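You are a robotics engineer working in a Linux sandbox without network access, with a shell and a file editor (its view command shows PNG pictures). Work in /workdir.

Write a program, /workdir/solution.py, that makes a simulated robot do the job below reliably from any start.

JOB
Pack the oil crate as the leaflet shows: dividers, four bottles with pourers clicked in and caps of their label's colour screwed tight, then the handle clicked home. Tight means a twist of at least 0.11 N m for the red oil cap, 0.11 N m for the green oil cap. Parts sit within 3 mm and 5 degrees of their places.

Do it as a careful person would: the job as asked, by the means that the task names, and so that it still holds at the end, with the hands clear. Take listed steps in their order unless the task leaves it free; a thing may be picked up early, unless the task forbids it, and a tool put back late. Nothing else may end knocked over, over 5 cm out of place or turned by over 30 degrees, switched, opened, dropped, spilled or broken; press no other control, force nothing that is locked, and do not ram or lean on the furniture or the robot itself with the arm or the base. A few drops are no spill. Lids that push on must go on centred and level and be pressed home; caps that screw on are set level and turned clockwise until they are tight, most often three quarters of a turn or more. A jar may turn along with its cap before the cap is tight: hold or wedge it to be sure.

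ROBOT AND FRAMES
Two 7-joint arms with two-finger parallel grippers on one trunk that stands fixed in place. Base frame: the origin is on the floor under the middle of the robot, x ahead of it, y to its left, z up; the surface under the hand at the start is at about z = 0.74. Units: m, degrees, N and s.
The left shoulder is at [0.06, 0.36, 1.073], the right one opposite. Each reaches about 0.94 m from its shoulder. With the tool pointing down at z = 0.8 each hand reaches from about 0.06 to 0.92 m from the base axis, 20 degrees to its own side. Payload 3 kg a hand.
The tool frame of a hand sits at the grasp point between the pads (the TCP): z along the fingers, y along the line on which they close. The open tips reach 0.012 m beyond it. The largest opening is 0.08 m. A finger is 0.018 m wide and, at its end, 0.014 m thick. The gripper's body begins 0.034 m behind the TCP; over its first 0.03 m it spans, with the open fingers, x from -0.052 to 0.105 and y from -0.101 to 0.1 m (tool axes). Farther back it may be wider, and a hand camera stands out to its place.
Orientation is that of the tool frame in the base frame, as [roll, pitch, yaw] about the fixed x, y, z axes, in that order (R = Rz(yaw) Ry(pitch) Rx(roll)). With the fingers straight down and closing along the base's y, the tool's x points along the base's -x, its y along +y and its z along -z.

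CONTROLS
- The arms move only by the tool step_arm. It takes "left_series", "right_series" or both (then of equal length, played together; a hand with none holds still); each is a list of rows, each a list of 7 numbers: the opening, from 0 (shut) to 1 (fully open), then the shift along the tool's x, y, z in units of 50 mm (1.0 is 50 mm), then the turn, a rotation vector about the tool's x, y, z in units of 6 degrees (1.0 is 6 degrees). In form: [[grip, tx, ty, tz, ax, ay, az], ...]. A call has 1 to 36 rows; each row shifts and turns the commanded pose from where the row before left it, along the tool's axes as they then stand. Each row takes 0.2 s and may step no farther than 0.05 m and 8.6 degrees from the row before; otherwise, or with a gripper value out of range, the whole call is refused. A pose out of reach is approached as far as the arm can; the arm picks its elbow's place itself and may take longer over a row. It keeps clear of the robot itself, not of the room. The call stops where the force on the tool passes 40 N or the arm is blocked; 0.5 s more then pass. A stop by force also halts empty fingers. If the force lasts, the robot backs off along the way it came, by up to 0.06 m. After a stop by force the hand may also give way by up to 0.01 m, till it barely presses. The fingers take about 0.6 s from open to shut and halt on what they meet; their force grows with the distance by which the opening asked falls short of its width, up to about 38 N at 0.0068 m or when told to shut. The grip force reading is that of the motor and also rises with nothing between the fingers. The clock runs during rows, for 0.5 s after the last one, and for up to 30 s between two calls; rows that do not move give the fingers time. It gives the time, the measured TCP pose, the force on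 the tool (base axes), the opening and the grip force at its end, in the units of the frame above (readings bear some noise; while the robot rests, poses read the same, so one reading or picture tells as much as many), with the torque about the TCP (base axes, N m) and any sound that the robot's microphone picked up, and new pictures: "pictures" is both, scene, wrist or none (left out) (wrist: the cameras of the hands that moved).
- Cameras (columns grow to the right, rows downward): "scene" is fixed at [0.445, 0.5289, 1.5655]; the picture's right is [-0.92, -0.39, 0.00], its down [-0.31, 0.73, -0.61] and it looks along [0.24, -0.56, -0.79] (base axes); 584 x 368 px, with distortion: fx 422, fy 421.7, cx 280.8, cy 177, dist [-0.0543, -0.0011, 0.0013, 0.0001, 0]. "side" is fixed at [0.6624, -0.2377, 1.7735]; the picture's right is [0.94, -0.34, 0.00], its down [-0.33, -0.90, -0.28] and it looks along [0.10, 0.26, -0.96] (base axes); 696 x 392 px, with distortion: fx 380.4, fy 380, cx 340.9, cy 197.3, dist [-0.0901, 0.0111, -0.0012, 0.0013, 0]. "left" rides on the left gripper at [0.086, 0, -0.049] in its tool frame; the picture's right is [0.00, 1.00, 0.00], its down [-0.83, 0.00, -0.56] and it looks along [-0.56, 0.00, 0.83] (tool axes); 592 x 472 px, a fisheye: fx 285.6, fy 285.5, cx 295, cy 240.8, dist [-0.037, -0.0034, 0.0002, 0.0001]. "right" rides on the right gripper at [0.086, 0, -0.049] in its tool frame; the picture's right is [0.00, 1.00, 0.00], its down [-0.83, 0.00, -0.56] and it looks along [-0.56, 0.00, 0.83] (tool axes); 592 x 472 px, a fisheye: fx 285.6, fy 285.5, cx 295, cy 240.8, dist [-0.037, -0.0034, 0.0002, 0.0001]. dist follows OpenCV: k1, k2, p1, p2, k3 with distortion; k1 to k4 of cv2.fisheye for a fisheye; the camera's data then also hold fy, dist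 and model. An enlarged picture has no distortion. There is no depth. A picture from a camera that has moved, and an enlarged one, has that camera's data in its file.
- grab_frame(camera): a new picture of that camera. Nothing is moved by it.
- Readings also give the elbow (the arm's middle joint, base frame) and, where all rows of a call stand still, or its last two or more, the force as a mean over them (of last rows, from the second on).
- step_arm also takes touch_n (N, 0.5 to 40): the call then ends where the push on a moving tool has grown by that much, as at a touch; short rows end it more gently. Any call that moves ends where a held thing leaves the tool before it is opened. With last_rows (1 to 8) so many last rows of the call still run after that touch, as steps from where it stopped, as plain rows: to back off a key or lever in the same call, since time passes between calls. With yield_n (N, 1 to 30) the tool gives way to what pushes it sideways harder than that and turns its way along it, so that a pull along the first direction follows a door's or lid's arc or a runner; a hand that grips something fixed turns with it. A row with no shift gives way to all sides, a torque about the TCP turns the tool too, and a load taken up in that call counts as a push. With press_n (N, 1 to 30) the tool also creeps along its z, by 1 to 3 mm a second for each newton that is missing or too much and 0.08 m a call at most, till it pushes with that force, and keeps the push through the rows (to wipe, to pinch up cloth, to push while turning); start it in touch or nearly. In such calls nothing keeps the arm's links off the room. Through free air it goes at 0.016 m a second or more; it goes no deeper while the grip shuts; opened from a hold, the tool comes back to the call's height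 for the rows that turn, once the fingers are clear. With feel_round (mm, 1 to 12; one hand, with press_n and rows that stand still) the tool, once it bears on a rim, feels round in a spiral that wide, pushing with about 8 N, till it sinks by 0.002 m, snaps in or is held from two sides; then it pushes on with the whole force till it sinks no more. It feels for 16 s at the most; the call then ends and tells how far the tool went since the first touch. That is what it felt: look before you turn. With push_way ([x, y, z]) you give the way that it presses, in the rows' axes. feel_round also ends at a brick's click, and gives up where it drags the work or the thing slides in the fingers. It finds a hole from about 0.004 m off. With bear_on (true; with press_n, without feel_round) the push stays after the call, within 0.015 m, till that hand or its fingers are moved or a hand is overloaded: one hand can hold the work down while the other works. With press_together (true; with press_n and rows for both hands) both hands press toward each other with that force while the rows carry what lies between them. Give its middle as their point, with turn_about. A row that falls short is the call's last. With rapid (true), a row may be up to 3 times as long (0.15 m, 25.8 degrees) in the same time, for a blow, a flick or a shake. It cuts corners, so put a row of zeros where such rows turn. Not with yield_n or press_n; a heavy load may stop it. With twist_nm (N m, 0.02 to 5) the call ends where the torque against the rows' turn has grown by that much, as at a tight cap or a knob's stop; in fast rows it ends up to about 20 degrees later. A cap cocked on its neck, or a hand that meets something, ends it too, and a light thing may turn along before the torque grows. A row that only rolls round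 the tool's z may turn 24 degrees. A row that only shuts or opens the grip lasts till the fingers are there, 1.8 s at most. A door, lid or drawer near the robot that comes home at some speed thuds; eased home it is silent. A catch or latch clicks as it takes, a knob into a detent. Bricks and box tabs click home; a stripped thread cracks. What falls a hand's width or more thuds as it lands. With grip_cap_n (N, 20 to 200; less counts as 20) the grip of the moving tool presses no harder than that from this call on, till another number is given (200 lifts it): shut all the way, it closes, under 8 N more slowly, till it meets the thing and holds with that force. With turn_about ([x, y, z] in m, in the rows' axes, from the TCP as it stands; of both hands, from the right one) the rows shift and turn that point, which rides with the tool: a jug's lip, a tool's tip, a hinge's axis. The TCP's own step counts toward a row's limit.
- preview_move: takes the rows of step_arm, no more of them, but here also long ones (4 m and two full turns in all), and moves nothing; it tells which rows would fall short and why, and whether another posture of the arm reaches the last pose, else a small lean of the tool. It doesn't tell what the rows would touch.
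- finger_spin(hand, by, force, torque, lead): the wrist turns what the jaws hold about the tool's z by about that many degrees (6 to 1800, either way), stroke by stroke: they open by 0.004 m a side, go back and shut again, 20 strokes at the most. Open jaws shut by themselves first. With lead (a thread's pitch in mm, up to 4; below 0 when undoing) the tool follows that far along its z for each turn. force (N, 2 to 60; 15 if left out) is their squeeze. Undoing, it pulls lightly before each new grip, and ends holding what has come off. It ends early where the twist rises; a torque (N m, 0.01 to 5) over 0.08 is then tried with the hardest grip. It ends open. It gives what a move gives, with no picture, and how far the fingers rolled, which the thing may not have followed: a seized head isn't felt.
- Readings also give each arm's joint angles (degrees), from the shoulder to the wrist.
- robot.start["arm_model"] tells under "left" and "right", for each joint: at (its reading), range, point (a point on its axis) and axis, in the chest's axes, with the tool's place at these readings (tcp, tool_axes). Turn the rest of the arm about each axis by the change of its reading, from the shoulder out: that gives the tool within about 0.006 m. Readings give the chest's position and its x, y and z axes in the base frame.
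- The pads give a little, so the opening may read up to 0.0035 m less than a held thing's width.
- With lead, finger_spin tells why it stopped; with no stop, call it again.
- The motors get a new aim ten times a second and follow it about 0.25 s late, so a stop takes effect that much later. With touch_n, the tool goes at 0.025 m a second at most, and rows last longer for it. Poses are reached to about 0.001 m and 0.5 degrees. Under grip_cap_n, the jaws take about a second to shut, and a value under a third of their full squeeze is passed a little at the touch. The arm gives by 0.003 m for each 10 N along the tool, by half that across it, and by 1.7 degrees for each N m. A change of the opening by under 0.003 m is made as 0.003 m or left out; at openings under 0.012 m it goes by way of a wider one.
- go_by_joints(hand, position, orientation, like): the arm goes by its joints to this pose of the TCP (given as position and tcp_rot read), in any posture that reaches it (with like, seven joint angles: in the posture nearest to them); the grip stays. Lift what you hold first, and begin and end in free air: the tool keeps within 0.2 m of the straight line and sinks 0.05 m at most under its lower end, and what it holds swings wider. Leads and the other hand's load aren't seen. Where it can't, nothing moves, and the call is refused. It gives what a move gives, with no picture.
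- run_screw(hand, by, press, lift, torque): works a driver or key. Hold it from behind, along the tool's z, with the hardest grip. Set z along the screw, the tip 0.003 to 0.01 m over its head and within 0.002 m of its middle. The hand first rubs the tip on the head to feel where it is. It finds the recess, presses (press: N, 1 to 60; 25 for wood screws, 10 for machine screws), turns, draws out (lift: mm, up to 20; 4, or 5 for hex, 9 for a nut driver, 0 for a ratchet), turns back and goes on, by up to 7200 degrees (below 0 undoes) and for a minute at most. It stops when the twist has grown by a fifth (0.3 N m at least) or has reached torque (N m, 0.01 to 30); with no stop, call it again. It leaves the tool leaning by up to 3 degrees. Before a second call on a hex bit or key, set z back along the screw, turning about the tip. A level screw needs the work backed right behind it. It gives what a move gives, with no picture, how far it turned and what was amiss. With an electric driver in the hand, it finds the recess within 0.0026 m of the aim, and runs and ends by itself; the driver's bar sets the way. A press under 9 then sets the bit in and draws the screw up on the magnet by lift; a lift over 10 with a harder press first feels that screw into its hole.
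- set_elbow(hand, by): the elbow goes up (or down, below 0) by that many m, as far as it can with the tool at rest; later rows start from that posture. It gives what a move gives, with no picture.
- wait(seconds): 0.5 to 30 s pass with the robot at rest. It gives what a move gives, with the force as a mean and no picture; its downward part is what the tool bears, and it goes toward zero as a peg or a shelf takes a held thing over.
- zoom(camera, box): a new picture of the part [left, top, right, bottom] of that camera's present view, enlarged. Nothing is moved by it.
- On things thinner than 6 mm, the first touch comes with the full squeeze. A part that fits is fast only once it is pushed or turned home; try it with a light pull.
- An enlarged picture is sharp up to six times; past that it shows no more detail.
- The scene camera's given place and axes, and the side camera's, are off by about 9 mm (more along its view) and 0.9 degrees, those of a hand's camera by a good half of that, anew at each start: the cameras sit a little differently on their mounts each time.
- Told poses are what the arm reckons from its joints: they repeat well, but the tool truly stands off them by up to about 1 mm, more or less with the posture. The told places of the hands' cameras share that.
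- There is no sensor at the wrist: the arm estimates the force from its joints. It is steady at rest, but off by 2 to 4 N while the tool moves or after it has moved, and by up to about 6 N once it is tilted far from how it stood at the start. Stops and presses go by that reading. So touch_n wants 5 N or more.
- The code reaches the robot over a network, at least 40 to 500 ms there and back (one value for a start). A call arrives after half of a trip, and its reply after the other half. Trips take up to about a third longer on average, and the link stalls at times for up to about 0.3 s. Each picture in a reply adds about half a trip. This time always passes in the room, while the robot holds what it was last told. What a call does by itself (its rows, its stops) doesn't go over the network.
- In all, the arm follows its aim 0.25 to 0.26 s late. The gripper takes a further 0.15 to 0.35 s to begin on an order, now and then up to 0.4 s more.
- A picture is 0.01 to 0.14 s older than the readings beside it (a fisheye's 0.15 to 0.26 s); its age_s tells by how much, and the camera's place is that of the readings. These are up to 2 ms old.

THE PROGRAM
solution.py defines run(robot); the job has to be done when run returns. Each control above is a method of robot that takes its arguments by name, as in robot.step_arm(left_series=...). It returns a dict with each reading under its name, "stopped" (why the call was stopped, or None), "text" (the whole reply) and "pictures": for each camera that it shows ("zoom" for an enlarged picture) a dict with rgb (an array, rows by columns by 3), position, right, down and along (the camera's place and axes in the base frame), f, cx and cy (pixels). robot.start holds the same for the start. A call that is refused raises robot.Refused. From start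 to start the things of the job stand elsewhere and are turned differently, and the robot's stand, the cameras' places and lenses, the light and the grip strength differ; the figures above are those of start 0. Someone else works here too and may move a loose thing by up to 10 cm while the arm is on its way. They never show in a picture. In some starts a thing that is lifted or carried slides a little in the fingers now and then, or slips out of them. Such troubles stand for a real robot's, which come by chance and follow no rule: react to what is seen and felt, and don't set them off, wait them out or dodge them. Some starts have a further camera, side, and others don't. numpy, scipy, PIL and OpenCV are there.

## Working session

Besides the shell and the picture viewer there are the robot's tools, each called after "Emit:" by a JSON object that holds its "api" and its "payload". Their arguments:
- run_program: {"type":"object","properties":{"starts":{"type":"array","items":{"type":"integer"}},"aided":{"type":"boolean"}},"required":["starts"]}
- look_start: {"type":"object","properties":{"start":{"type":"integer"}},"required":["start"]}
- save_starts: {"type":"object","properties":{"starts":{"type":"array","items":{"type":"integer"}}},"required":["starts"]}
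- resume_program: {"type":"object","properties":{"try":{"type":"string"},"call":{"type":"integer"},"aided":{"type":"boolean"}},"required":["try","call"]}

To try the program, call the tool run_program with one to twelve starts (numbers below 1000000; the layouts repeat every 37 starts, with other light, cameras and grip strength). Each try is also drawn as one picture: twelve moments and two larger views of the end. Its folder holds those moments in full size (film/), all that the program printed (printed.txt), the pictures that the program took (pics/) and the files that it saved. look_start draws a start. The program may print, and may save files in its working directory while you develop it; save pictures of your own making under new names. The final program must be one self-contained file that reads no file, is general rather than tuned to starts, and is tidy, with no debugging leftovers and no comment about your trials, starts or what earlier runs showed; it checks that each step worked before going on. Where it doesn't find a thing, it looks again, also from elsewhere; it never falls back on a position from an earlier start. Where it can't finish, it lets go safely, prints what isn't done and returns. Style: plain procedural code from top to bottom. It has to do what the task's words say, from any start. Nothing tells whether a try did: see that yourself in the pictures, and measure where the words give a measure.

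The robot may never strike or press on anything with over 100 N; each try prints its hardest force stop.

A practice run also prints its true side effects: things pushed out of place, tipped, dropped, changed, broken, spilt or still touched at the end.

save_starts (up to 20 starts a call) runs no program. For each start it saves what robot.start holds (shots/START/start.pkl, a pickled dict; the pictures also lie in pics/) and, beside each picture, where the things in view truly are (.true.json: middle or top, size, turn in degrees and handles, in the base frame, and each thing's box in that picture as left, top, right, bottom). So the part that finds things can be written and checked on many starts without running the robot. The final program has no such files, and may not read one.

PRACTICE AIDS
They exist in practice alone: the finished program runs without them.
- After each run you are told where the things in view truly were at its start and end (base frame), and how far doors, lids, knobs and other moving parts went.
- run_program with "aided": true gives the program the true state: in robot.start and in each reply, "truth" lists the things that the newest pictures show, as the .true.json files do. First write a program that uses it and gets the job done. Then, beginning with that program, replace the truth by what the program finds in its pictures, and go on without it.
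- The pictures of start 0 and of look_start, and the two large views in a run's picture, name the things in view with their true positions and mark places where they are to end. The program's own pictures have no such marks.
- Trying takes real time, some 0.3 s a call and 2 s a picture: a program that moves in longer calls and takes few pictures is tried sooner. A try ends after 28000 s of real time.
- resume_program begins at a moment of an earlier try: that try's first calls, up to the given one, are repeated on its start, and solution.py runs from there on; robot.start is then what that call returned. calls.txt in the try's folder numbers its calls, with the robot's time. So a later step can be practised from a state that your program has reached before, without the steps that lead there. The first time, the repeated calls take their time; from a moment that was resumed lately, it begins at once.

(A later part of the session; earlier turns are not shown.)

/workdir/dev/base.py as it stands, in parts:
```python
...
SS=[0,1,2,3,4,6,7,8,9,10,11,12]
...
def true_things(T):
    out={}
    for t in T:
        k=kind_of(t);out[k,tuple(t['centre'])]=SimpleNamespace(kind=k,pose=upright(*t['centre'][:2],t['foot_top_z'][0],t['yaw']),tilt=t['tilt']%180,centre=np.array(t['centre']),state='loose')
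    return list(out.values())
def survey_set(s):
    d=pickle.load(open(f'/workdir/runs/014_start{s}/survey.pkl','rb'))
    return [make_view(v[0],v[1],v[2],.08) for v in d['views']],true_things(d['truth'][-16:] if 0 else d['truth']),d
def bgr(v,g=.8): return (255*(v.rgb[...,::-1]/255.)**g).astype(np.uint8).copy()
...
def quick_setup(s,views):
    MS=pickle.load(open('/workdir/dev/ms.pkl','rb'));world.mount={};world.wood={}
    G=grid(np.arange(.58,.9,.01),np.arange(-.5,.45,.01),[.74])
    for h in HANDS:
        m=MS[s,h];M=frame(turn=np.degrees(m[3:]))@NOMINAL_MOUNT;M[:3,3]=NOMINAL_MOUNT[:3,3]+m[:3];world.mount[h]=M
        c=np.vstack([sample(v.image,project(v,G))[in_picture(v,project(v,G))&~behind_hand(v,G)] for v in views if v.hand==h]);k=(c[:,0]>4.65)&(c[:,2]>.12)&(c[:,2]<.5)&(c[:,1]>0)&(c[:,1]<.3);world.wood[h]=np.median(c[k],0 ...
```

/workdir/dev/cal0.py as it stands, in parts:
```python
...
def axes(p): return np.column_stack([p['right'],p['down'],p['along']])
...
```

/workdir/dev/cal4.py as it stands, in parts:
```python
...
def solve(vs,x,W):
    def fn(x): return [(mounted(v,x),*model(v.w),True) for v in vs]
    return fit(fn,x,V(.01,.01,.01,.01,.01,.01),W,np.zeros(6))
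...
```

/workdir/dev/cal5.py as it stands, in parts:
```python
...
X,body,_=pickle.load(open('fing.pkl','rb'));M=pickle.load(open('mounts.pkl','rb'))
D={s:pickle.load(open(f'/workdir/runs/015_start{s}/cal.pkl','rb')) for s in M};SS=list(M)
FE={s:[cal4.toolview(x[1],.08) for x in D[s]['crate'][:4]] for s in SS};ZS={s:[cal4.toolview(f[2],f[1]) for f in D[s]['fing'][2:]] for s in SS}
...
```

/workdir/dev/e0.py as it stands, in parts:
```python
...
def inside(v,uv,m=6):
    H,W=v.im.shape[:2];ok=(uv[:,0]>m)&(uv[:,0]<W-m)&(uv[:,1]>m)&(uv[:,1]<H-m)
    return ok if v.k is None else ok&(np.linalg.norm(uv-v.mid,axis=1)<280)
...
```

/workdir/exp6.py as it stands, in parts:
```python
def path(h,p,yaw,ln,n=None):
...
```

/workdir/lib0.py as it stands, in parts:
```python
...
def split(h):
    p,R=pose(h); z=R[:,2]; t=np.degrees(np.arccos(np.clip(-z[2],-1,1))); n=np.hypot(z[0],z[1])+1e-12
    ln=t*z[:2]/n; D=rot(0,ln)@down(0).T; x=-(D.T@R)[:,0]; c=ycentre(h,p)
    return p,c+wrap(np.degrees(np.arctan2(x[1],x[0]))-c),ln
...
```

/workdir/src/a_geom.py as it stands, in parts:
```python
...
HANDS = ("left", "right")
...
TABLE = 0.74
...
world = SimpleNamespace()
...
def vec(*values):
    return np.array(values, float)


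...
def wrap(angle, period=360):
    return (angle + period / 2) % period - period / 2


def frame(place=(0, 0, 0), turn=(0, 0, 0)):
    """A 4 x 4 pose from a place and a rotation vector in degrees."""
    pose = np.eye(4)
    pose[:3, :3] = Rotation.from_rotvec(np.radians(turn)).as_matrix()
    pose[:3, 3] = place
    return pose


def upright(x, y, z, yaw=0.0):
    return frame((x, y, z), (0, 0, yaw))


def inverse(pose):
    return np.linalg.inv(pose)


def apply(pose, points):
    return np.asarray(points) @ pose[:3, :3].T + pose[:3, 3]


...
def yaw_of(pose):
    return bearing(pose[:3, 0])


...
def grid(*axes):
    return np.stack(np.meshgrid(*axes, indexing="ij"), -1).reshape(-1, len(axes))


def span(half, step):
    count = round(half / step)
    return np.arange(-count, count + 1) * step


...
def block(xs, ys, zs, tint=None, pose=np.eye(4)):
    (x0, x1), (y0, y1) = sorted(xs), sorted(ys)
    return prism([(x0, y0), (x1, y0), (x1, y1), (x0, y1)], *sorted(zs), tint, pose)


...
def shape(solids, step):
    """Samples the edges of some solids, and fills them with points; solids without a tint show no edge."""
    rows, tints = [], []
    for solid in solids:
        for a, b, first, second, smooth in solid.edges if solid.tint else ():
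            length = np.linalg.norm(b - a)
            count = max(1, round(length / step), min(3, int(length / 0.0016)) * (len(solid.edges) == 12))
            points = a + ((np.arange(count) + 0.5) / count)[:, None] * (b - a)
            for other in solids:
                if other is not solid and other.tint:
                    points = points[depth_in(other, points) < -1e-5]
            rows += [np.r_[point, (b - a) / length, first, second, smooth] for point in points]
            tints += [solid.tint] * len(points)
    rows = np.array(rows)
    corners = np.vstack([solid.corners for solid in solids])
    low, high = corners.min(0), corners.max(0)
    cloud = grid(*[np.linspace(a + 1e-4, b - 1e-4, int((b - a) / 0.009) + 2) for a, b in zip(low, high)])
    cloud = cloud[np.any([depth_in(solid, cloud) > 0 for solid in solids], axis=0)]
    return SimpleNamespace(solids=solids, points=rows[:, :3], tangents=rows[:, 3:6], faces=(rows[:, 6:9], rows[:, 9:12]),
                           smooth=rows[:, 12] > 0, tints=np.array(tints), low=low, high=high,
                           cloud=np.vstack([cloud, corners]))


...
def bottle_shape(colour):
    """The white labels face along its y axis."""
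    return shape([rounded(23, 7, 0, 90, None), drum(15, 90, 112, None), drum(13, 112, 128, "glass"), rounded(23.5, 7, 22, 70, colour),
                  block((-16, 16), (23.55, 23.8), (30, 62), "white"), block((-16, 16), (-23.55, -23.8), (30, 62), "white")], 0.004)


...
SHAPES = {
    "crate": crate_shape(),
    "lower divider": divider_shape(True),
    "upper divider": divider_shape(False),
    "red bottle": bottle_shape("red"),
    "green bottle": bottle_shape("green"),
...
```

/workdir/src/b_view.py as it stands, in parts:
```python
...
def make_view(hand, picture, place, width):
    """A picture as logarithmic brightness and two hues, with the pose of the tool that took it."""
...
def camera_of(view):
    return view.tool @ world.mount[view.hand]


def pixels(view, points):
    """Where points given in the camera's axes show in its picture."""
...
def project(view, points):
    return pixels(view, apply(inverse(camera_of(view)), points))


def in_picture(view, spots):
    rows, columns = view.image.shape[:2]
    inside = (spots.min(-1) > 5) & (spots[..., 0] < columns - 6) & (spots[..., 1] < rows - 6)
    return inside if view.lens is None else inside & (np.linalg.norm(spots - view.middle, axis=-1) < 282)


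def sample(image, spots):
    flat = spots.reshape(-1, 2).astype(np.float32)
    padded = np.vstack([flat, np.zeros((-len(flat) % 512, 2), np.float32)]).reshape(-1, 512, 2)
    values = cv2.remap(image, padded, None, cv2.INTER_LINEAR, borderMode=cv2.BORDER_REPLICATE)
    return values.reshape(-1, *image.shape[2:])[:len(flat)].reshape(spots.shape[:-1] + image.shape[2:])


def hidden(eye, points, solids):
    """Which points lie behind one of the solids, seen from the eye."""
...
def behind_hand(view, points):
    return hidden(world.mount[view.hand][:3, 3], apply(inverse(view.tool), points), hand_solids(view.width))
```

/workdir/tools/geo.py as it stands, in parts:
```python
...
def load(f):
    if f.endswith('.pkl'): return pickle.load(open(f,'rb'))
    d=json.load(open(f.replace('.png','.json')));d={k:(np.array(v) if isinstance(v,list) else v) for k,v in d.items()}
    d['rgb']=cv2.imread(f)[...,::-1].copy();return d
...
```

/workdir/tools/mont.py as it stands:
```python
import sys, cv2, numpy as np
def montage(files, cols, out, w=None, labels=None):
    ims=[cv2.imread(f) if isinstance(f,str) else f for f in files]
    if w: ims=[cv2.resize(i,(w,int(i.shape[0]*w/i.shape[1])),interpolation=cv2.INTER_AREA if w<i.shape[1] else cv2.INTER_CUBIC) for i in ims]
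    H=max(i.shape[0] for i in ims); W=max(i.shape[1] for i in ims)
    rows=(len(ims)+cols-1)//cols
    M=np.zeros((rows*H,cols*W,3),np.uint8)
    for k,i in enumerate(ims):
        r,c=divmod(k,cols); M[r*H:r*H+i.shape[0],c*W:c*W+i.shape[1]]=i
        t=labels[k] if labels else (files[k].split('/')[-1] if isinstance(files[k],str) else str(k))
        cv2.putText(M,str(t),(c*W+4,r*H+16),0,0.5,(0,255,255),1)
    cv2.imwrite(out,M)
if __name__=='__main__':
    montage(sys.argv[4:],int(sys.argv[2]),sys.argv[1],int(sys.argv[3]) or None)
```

View /workdir/view/f.png

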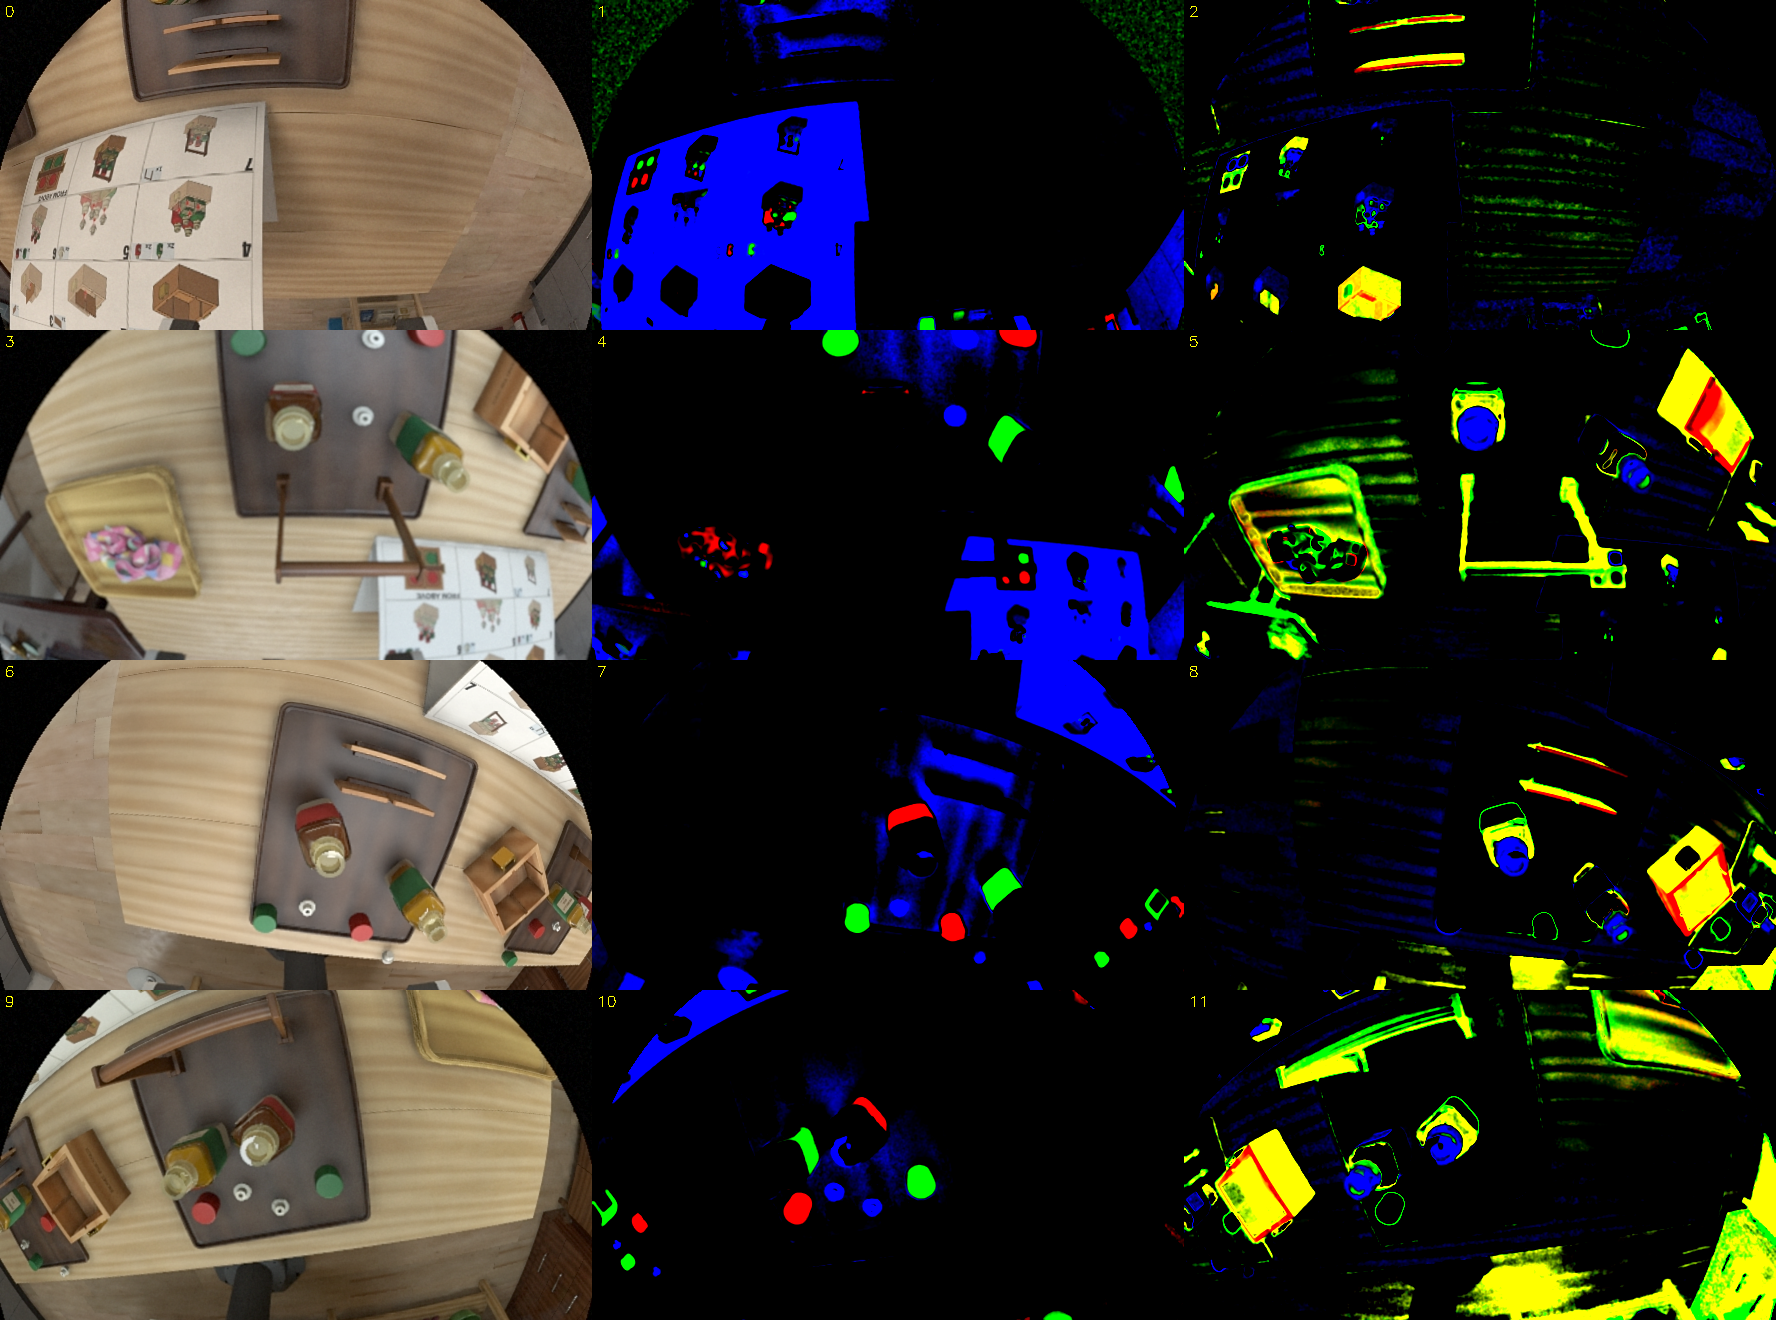

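```bash
cd /workdir/src; cat > c_fit.py <<'E'


def ramp(values, zero, one):
    return np.clip((values - zero) / (one - zero), 0, 1)


def tint_map(view, tint):
    """How much each pixel looks like a material, judged against the wood of the table."""
    if tint not in view.maps:
        light, red, yellow = np.moveaxis(view.image - world.wood[view.hand], 2, 0)
        pale = ramp(red, -0.05, -0.1) * ramp(red, -0.3, -0.22) * ramp(yellow, -0.07, -0.13)
        if tint == "red":
            likeness = ramp(red, 0.2, 0.4) * ramp(yellow - 0.3 * red, -0.14, -0.24)
        elif tint == "green":
            likeness = ramp(red, -0.2, -0.36)
        elif tint == "white":
            likeness = pale * ramp(light, -0.5, -0.2)
        elif tint == "paper":
            likeness = pale * ramp(light, -0.9, -0.6)
        elif tint == "pine":
            likeness = ramp(red, 0.035, 0.075) * ramp(red, 0.38, 0.3) * ramp(yellow, -0.04, 0.02) * ramp(yellow, 0.34, 0.26)
        elif tint == "walnut":
            likeness = ramp(red + 0.4 * yellow, 0.03, 0.08) * ramp(red, 0.42, 0.32) * ramp(light, 0.0, -0.2) * ramp(yellow, 0.34, 0.26)
        elif tint == "brass":
            likeness = ramp(yellow - red, 0.05, 0.16) * ramp(red, -0.2, -0.12)
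        elif tint == "glass":
            likeness = ramp(red, -0.02, -0.06) * ramp(red, -0.26, -0.18) * ramp(yellow, -0.1, -0.04) * ramp(light, -0.9, -0.6)
        elif tint == "table":
            likeness = ramp(abs(red), 0.1, 0.06) * ramp(abs(yellow - 0.01), 0.12, 0.07) * ramp(light, -0.6, -0.4)
        else:
            likeness = np.ones_like(light)
        view.maps[tint] = likeness.astype(np.float32)
    return view.maps[tint]


# ---------------------------------------------------------------- fitting edges

def pose_in(thing, view):
    """Where a thing was when the picture was taken: a held one rides with its tool."""
    return view.tool @ thing.grip if thing.holder == view.hand else thing.pose


def in_sight(view, points, apart_from):
    """Which points are in the picture and behind neither the hand nor a known thing."""
    eye = camera_of(view)[:3, 3]
    seen = in_picture(view, project(view, points)) & ~behind_hand(view, points)
    for other in world.things:
        if other is not apart_from and seen.any():
            back = inverse(pose_in(other, view))
            own_eye, own_points = apply(back, eye), apply(back, points)
            near = seen & hidden(own_eye, own_points, [SHAPES[other.kind].hull])
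            if near.any():
                seen[near] = ~hidden(own_eye, own_points[near], SHAPES[other.kind].solids)
    return seen


def outline(view, thing, pose, limit=400):
    """Samples of the edges that the thing would show at this pose, in its own axes."""
    model = SHAPES[thing.kind]
    eye = apply(inverse(pose), camera_of(view)[:3, 3])
    first, second = [((eye - model.points) * face).sum(1) > 0 for face in model.faces]
    keep = np.flatnonzero(np.where(model.smooth, first != second, first | second))
    keep = keep[~hidden(eye, model.points[keep], model.solids)]
    keep = keep[in_sight(view, apply(pose, model.points[keep]), thing)]
    keep = keep[np.unique(np.linspace(0, len(keep) - 1, min(limit, len(keep))).astype(int))]
    return SimpleNamespace(view=view, points=model.points[keep], tangents=model.tangents[keep], tints=model.tints[keep],
                           inward=-(model.faces[0] + model.faces[1])[keep], crease=(first & second)[keep])


def trace(edges, pose):
    """Pixel places of edge samples at a pose in the camera's axes, and their normals toward the inside."""
    spots = pixels(edges.view, apply(pose, edges.points))
    along = pixels(edges.view, apply(pose, edges.points + 1e-4 * edges.tangents)) - spots
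    inward = pixels(edges.view, apply(pose, edges.points + 1e-4 * edges.inward)) - spots
    normals = along[:, ::-1] * [1, -1] / (np.linalg.norm(along, axis=1)[:, None] + 1e-12)
    return spots, normals * np.where((normals * inward).sum(1) < 0, -1, 1)[:, None]


def tint_at(edges, spots):
    likeness = np.zeros(spots.shape[:-1], np.float32)
    for tint in set(edges.tints):
        likeness[edges.tints == tint] = sample(tint_map(edges.view, tint), spots[edges.tints == tint])
    return likeness


def contrast(edges, spots, normals, gap):
    """The step across each sample, and how well the colours on its two sides suit the thing."""
    image = edges.view.image
    step = np.linalg.norm(sample(image, spots + gap * normals) - sample(image, spots - gap * normals), axis=-1)
    inner, outer = [tint_at(edges, spots + side * max(gap, 2.5) * normals) for side in (1, -1)]
    either = edges.crease[:, None] | (edges.tints == "any")[:, None]
    return step, 0.15 + 0.85 * inner * np.where(either, 1, 1 - 0.4 * outer)


def slopes(all_edges, poses, values, free):
    """How the samples' pixels move with each of the free values."""
    moved = []
    for nudged in [values] + [values + 1e-5 * np.eye(len(values))[k] for k in free]:
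        moved.append(np.vstack([pixels(edges.view, apply(pose, edges.points)) for edges, pose in zip(all_edges, poses(nudged))]))
    rates = (np.stack(moved[1:], -1) - moved[0][..., None]) / 1e-5
    return np.split(rates, np.cumsum([len(edges.points) for edges in all_edges])[:-1])


def search(all_edges, poses, values, ranges):
    """Tries a grid of values within the ranges and returns those under which the edges show best."""
    free = np.flatnonzero(ranges)
    count = {1: 20, 2: 12, 3: 7, 4: 4}[len(free)]
    tries = grid(*[span(ranges[k], ranges[k] / count) for k in free])
    score = np.zeros(len(tries))
    for edges, pose, rates in zip(all_edges, poses(values), slopes(all_edges, poses, values, free)):
        spots, normals = trace(edges, pose)
        gap = np.clip(0.8 * np.median(np.linalg.norm(np.einsum("nik,ni->nk", rates, normals) * ranges[free] / count, axis=1)), 1.3, 8)
        step, suits = contrast(edges, spots[:, None] + np.einsum("nik,tk->nti", rates, tries), normals[:, None], gap)
        score += (step / (step + 0.15) * suits).sum(0)
    best = values.copy()
    best[free] += tries[np.argmax(score * (1 - 0.03 * ((tries / ranges[free]) ** 2).sum(1)))]
    return best


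def nearest_edge(edges, pose, window):
    """Offset in pixels to the likeliest edge across each sample, and a weight for it."""
    spots, normals = trace(edges, pose)
    offsets = span(2 * window + 1, 0.5)
    line = spots[:, None] + normals[:, None] * offsets[:, None]
    sideways = normals[:, None, ::-1] * [1, -1]
    step, suits = np.mean([contrast(edges, line + k * sideways, normals[:, None], 1.0) for k in (-1.2, 0, 1.2)], axis=0)
    peak = (step >= np.roll(step, -1, 1)) & (step > np.roll(step, 1, 1))
    peak[:, [0, -1]] = False
    best = np.clip((peak * suits * step / (step + 0.15) * np.exp(-0.5 * (offsets / window) ** 2)).argmax(1), 1, len(offsets) - 2)
    rows = np.arange(len(best))
    before, top, after = step[rows, best - 1], step[rows, best], step[rows, best + 1]
    offset = offsets[best] + peak[rows, best] * 0.25 * (before - after) / np.minimum(before - 2 * top + after, -1e-6)
    return offset, peak[rows, best] * suits[rows, best] * ramp(top, 0.025, 0.1), normals


def settle(all_edges, poses, values, spreads, windows):
    """Robust least squares on the edges; returns the values and the share of the samples that agree."""
    free = np.flatnonzero(spreads)
    values, start = values.copy(), values[free]
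    for window in windows:
        found = [nearest_edge(edges, pose, window) for edges, pose in zip(all_edges, poses(values))]
        offset, weight, normals = [np.concatenate(part) for part in zip(*found)]
        rates = np.einsum("nik,ni->nk", np.vstack(slopes(all_edges, poses, values, free)), normals)
        stiffness, change = 1 / spreads[free] ** 2, np.zeros(len(free))
        for scale in (1, 0.6, 0.4):
            weighted = rates.T * weight / (1 + ((offset - rates @ change) / (window * scale)) ** 2) ** 2
            change = np.linalg.solve(weighted @ rates + np.diag(stiffness), weighted @ offset + stiffness * (start - values[free]))
        values[free] += change
    return values, np.mean(weight * ramp(abs(offset - rates @ change), 2.0, 1.0))


def fit_pose(thing, views, ranges, spreads, pivot=None):
    """Fits a thing to its edges. Ranges and spreads are shifts and turns in the pivot's axes.

    Returns the pose (of a held thing: in the tool's axes), how well it fits, and how many samples told.
    """
    pose = thing.grip if thing.holder else thing.pose
    pivot = frame(apply(pose, SHAPES[thing.kind].middle)) if pivot is None else pivot
    bases = [view.tool if thing.holder else np.eye(4) for view in views]
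    ranges, spreads = np.array(ranges, float), np.array(spreads, float)
    quality = count = 0
    for scale in (1, 0.25, 0):
        if scale and not ranges.any():
            continue
        seen = [(outline(view, thing, base @ pose, 400 if scale == 0 else 40 + 120 // len(views)), inverse(camera_of(view)) @ base)
                for view, base in zip(views, bases)]
        seen = [(edges, lens) for edges, lens in seen if len(edges.points) > 5]
        if not seen:
            return pose, 0, 0

        def moved(values):
            return pivot @ frame(values[:3], values[3:]) @ inverse(pivot) @ pose

        def poses(values):
            changed = moved(values)
            return [lens @ changed for _, lens in seen]

        all_edges = [edges for edges, _ in seen]
        if scale:
            values = search(all_edges, poses, np.zeros(6), ranges * scale)
        else:
            values, quality = settle(all_edges, poses, np.zeros(6), spreads, (3, 2, 1.5))
            count = sum(len(edges.points) for edges in all_edges)
        pose = moved(values)
    return pose, quality, count


def finger_edges(view, with_palm):
    half = vec(0, view.width / 2, 0, 0, view.width / 2, 0)
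    lines = [(FINGER_EDGES + half) * [1, side, 1, 1, side, 1] for side in (1, -1)] + [PALM_EDGE] * (2 * with_palm)
    starts, ends = np.vstack(lines)[:, :3], np.vstack(lines)[:, 3:]
    points = np.vstack([starts + part * (ends - starts) for part in np.linspace(0, 1, 6)])
    tangents = np.tile((ends - starts) / np.linalg.norm(ends - starts, axis=1)[:, None], (6, 1))
    seen = in_picture(view, pixels(view, apply(inverse(world.mount[view.hand]), points)))
    return SimpleNamespace(view=view, points=points[seen], tangents=tangents[seen], inward=tangents[seen],
                           tints=np.full(seen.sum(), "any"), crease=np.ones(seen.sum(), bool))


def remounted(hand, values):
    """The camera's mount after a shift, and a turn about the grasp point."""
    return frame(values[:3], values[3:6]) @ world.mount[hand]


def calibrate_on_fingers(hand, views):
    for ranges in (vec(0.018, 0.014, 0.024, 0, 0, 0), vec(0.004, 0.004, 0.004, 0, 0, 0), None):
        all_edges = [finger_edges(view, True) for view in views]

        def poses(values):
            return [inverse(remounted(hand, values))] * len(views)

        if ranges is None:
            values, quality = settle(all_edges, poses, np.zeros(6), vec(0.01, 0.01, 0.01, 0.6, 0.6, 0.6), (3, 2, 1.5, 1.2, 1.2))
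        else:
            values = search(all_edges, poses, np.zeros(6), ranges)
        world.mount[hand] = remounted(hand, values)
    return quality


def calibrate_on_crate(hand, views):
    """Trims the mount so that the fingers still fit and all views agree on one place of the crate."""
    crate = world.crate
    on_fingers = [finger_edges(view, False) for view in views]
    on_crate = [edges for edges in (outline(view, crate, crate.pose) for view in views) if len(edges.points) > 30]

    def poses(values):
        back = inverse(remounted(hand, values))
        pose = crate.pose @ frame(values[6:9], (0, 0, values[9]))
        return [back] * len(on_fingers) + [back @ inverse(edges.view.tool) @ pose for edges in on_crate]

    spreads = vec(0.001, 0.001, 0.001, 0.4, 0.4, 0.4, 0.002, 0.002, 0.001, 1)
    values, _ = settle(on_fingers + on_crate, poses, np.zeros(10), spreads, (2.5, 2, 1.5, 1.2, 1.2))
    world.mount[hand] = remounted(hand, values)
    return values


def measure_wood(hand, views):
    """The colour that this hand's camera gives the table."""
    points = grid(np.arange(0.58, 0.9, 0.01), np.arange(-0.5, 0.45, 0.01), [TABLE])
    colours = np.vstack([sample(view.image, project(view, points))[in_sight(view, points, None)] for view in views])
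    light, red, yellow = colours.T
    world.wood[hand] = np.median(colours[(light > np.percentile(light, 40)) & (yellow > 0.12) & (yellow < 0.5) & (abs(red - 0.15) < 0.17)], axis=0)
E
python3 - <<'E'
s=open('a_geom.py').read()
s=s.replace('"bore")','"any")').replace('(30, 62), "white")','(30, 62), "paper")')
s=s.replace("low=low, high=high,\n","low=low, high=high, middle=(low + high) / 2,\n                           hull=block(*1000 * np.array([low, high]).T),")
open('a_geom.py','w').write(s)
E
cd ../dev; python3 - <<'E'
s=open('base.py').read()
s=s.replace("state='loose')","state='loose',holder=None)")
s+='''
def calib(views,T=None):
    world.mount={h:NOMINAL_MOUNT.copy() for h in HANDS};world.wood={h:np.zeros(3,np.float32) for h in HANDS};world.things=[];q=[]
    for h in HANDS:
        vs=[v for v in views if v.hand==h];q.append(calibrate_on_fingers(h,vs));measure_wood(h,vs)
    return q
'''
open('base.py','w').write(s)
E
cat > t1.py <<'E'
from base import *
MM=pickle.load(open('mounts2.pkl','rb'));ims=[];E={}
for s in SS:
    views,T,d=survey_set(s);t0=time.time();q=calib(views);world.things=T;world.crate=[t for t in T if t.kind=='crate'][0];c0=world.crate.pose.copy()
    world.crate.pose,qq,n=fit_pose(world.crate,views,(.006,.006,0,0,0,4),(.01,.01,0,0,0,5))
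    print(s,np.round(q,2),'%.1fs'%(time.time()-t0),'crate q%.2f'%qq,*[np.round(calibrate_on_crate(h,[v for v in views if v.hand==h])*[1e3,1e3,1e3,1,1,1,1e3,1e3,1e3,1],2) for h in HANDS])
    world.crate.pose=c0
    for t in T:
        if t.tilt>5: continue
        vs=sorted(views,key=lambda v:np.linalg.norm(camera_of(v)[:3,3]-t.centre))[:5];rnd=t.kind in('pourer','red cap','green cap')
        p,q,n=fit_pose(t,vs,(.008,.008,0,0,0,0 if rnd else 8),(.01,.01,.001,0,0,0 if rnd else 5))
        E.setdefault(t.kind,[]).append(np.r_[(p-t.pose)[:3,3]*1e3,wrap(yaw_of(p)-yaw_of(t.pose)),q,n])
for k,e in E.items():
    e=np.array(e);print('%-14s'%k,'mean',e.mean(0).round(2),'sd',e.std(0).round(2)[:4],'max',abs(e).max(0).round(1)[:4],'qmin %.2f'%e[:,4].min())
E
time python3 t1.py
```

```text
0 [0.94 0.95] 3.4s crate q0.73 [-0.   -0.03  0.   -0.03 -0.05 -0.08 -0.   -0.18 -0.34 -0.08] [-0.03 -0.06  0.02 -0.08 -0.07 -0.13  2.11  1.46 -0.64  0.17]
1 [0.97 0.94] 3.5s crate q0.59 [-0.09 -0.01 -0.07 -0.06 -0.32 -0.03  0.08 -1.37 -1.9  -0.51] [-0.04 -0.01  0.02 -0.05 -0.14 -0.05  0.81  1.27 -0.27 -0.29]
2 [0.97 0.97] 3.5s crate q0.72 [-0.05 -0.09 -0.02 -0.17 -0.14 -0.23  1.39 -0.24 -1.49 -0.21] [-0.01 -0.08  0.   -0.11 -0.03 -0.17 -1.2   0.33 -0.43 -0.17]
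3 [0.95 0.95] 3.3s crate q0.78 [-0.03  0.05  0.02 -0.05 -0.1   0.09  0.73  1.23 -0.77 -0.16] [-0.01 -0.11 -0.   -0.14 -0.03 -0.23  0.76 -0.34 -1.54  0.16]
4 [0.96 0.97] 3.4s crate q0.75 [-0.01  0.02  0.03 -0.04  0.01 -0.   -0.12  0.46 -1.16 -0.05] [-0.01  0.04  0.    0.03  0.    0.1  -0.28 -1.82 -0.71  0.03]
6 [0.97 0.95] 3.5s crate q0.63 [-0.02 -0.06  0.02 -0.13 -0.06 -0.13  0.05 -0.02 -0.91 -0.4 ] [-0.1   0.09 -0.01 -0.14 -0.32  0.06  2.06 -0.17 -1.23 -0.4 ]
7 [0.96 0.97] 3.5s crate q0.73 [-0.05 -0.02  0.01 -0.06 -0.21 -0.03 -1.33 -0.31 -0.49 -0.04] [-0.04 -0.04  0.05 -0.15 -0.15 -0.14  1.15  0.14 -1.48 -0.02]
8 [0.96 0.96] 3.2s crate q0.70 [-0.   -0.17  0.   -0.18  0.02 -0.38  1.43  0.28  0.11 -0.58] [-0.05 -0.14  0.03 -0.18 -0.2  -0.34 -0.73  0.91 -0.52 -0.27]
9 [0.98 0.98] 3.4s crate q0.66 [-0.06 -0.    0.04 -0.08 -0.12 -0.03  0.6   0.33 -1.16  0.01] [-0.03 -0.04  0.04 -0.04 -0.1  -0.09 -2.72  0.75  0.86  0.16]
10 [0.97 0.99] 3.5s crate q0.77 [-0.06 -0.    0.03 -0.05 -0.18 -0.02 -0.4  -0.   -0.6  -0.13] [-0.03 -0.03  0.04 -0.03 -0.07 -0.08  0.39  0.4  -0.78 -0.14]
11 [0.97 0.98] 3.4s crate q0.74 [-0.03  0.07  0.02 -0.09 -0.17  0.14  0.84  1.05 -0.92 -0.21] [-0.04  0.01  0.04 -0.09 -0.07 -0.04 -0.64 -0.92 -0.71 -0.09]
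12 [0.94 0.94] 3.4s crate q0.54 [-0.05  0.03 -0.04  0.   -0.39  0.06  0.65 -1.54 -1.71 -0.01] [-0.04 -0.02 -0.09  0.   -0.14 -0.07  0.52  3.32 -1.14  0.48]
crate          mean [  -0.3    -0.27   -0.99   -0.02    0.77 1241.42] sd [0.36 0.83 0.78 0.35] max [0.9 1.4 2.  0.7] qmin 0.71
lower divider  mean [ -0.08  -0.4   -0.4   -0.08   0.82 612.75] sd [0.7  0.35 0.58 0.24] max [1.6 1.  1.4 0.6] qmin 0.78
upper divider  mean [  0.11  -0.33  -0.65  -0.1    0.74 654.08] sd [0.8  0.59 0.67 0.21] max [1.6 1.1 2.  0.4] qmin 0.70
red bottle     mean [  0.38   0.1    0.17   0.34   0.41 612.79] sd [0.72 0.91 0.49 1.9 ] max [2.5 1.9 1.3 3.8] qmin 0.32
green bottle   mean [  0.23   0.53  -0.21   0.95   0.39 677.04] sd [0.78 1.39 0.56 2.33] max [1.8 3.9 1.7 4.5] qmin 0.34
pourer         mean [ -0.25   0.03   0.37   0.     0.85 403.15] sd [0.56 0.71 0.44 0.  ] max [1.7 1.7 1.7 0. ] qmin 0.78
red cap        mean [ -0.44   0.12  -0.01   0.     0.94 187.33] sd [0.49 0.93 0.32 0.  ] max [1.5 2.1 0.6 0. ] qmin 0.80
green cap      mean [ -0.42  -0.09  -0.55   0.     0.96 169.  ] sd [0.72 0.63 0.37 0.  ] max [2.  1.9 1.3 0. ] qmin 0.85
handle         mean [   0.2    -0.04    0.28   -0.04    0.67 1207.58] sd [0.65 0.77 0.31 0.46] max [1.7 1.7 0.8 0.7] qmin 0.57
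real	2m4.515s
user	2m8.389s
sys	0m2.502s
```

```bash
cd /workdir/dev; cat > /tmp/v.py <<'E'
import sys;sys.path.insert(0,'/workdir/dev')
from base import *
MM=pickle.load(open('mounts2.pkl','rb'));C=[];K=[]
def rect(v,pose,y,xs,zs):
    X,Z=np.meshgrid(xs,zs);P=apply(pose,np.stack([X,X*0+y,Z],-1));im=sample(bgr(v,.6),project(v,P)).copy()
    for z in np.arange(0,zs[0],.01): r=int((zs[0]-z)/.00025);cv2.line(im,(0,r),(12,r),(255,255,0));cv2.putText(im,'%d'%round(z*1e3),(14,r+4),0,.35,(255,255,0))
    for x in np.arange(-.02,.021,.01): c=int((x-xs[0])/.00025);cv2.line(im,(c,len(zs)-10),(c,len(zs)),(255,255,0))
    return im
for s in [1,2,3,9,12]:
    d=pickle.load(open(f'/workdir/runs/015_start{s}/cal.pkl','rb'));T=true_things(d['truth']);m=MM[s];M=frame(turn=np.degrees(m[3:]))@NOMINAL_MOUNT;M[:3,3]=NOMINAL_MOUNT[:3,3]+m[:3];world.mount={'left':M,'right':M}
    for x in d['crate']:
        for pic in x[1:3]:
            v=make_view(x[0],pic,x[3],.08);world.things=T
            for t in T:
                if 'bottle' in t.kind or t.kind=='crate':
                    for k in range(4):
                        cr=t.kind=='crate'
                        if cr and k%2==0: continue
                        pose=t.pose@upright(0,0,0,90*k);y=-.0705 if cr else -.0235;P=apply(pose,[[-.023,y,.01],[.023,y,.01],[.023,y,.08],[-.023,y,.08]])
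                        if in_sight(v,P,t).all() and apply(inverse(pose),camera_of(v)[:3,3])[1]<y:
                            a=cv2.contourArea(project(v,P).astype(np.float32));(K if cr else C).append((a,k%2,rect(v,pose,y,np.arange(-.032,.032,.00025),np.arange(.135,-.005,-.00025))))
C.sort(key=lambda c:-c[0]);K.sort(key=lambda c:-c[0])
montage([c[2] for c in C if c[1]==0][:6]+[c[2] for c in C if c[1]==1][:3]+[c[2] for c in K][:3],6,'/workdir/view/f.png')
E
python3 /tmp/v.py
```

```text
(no output)
```

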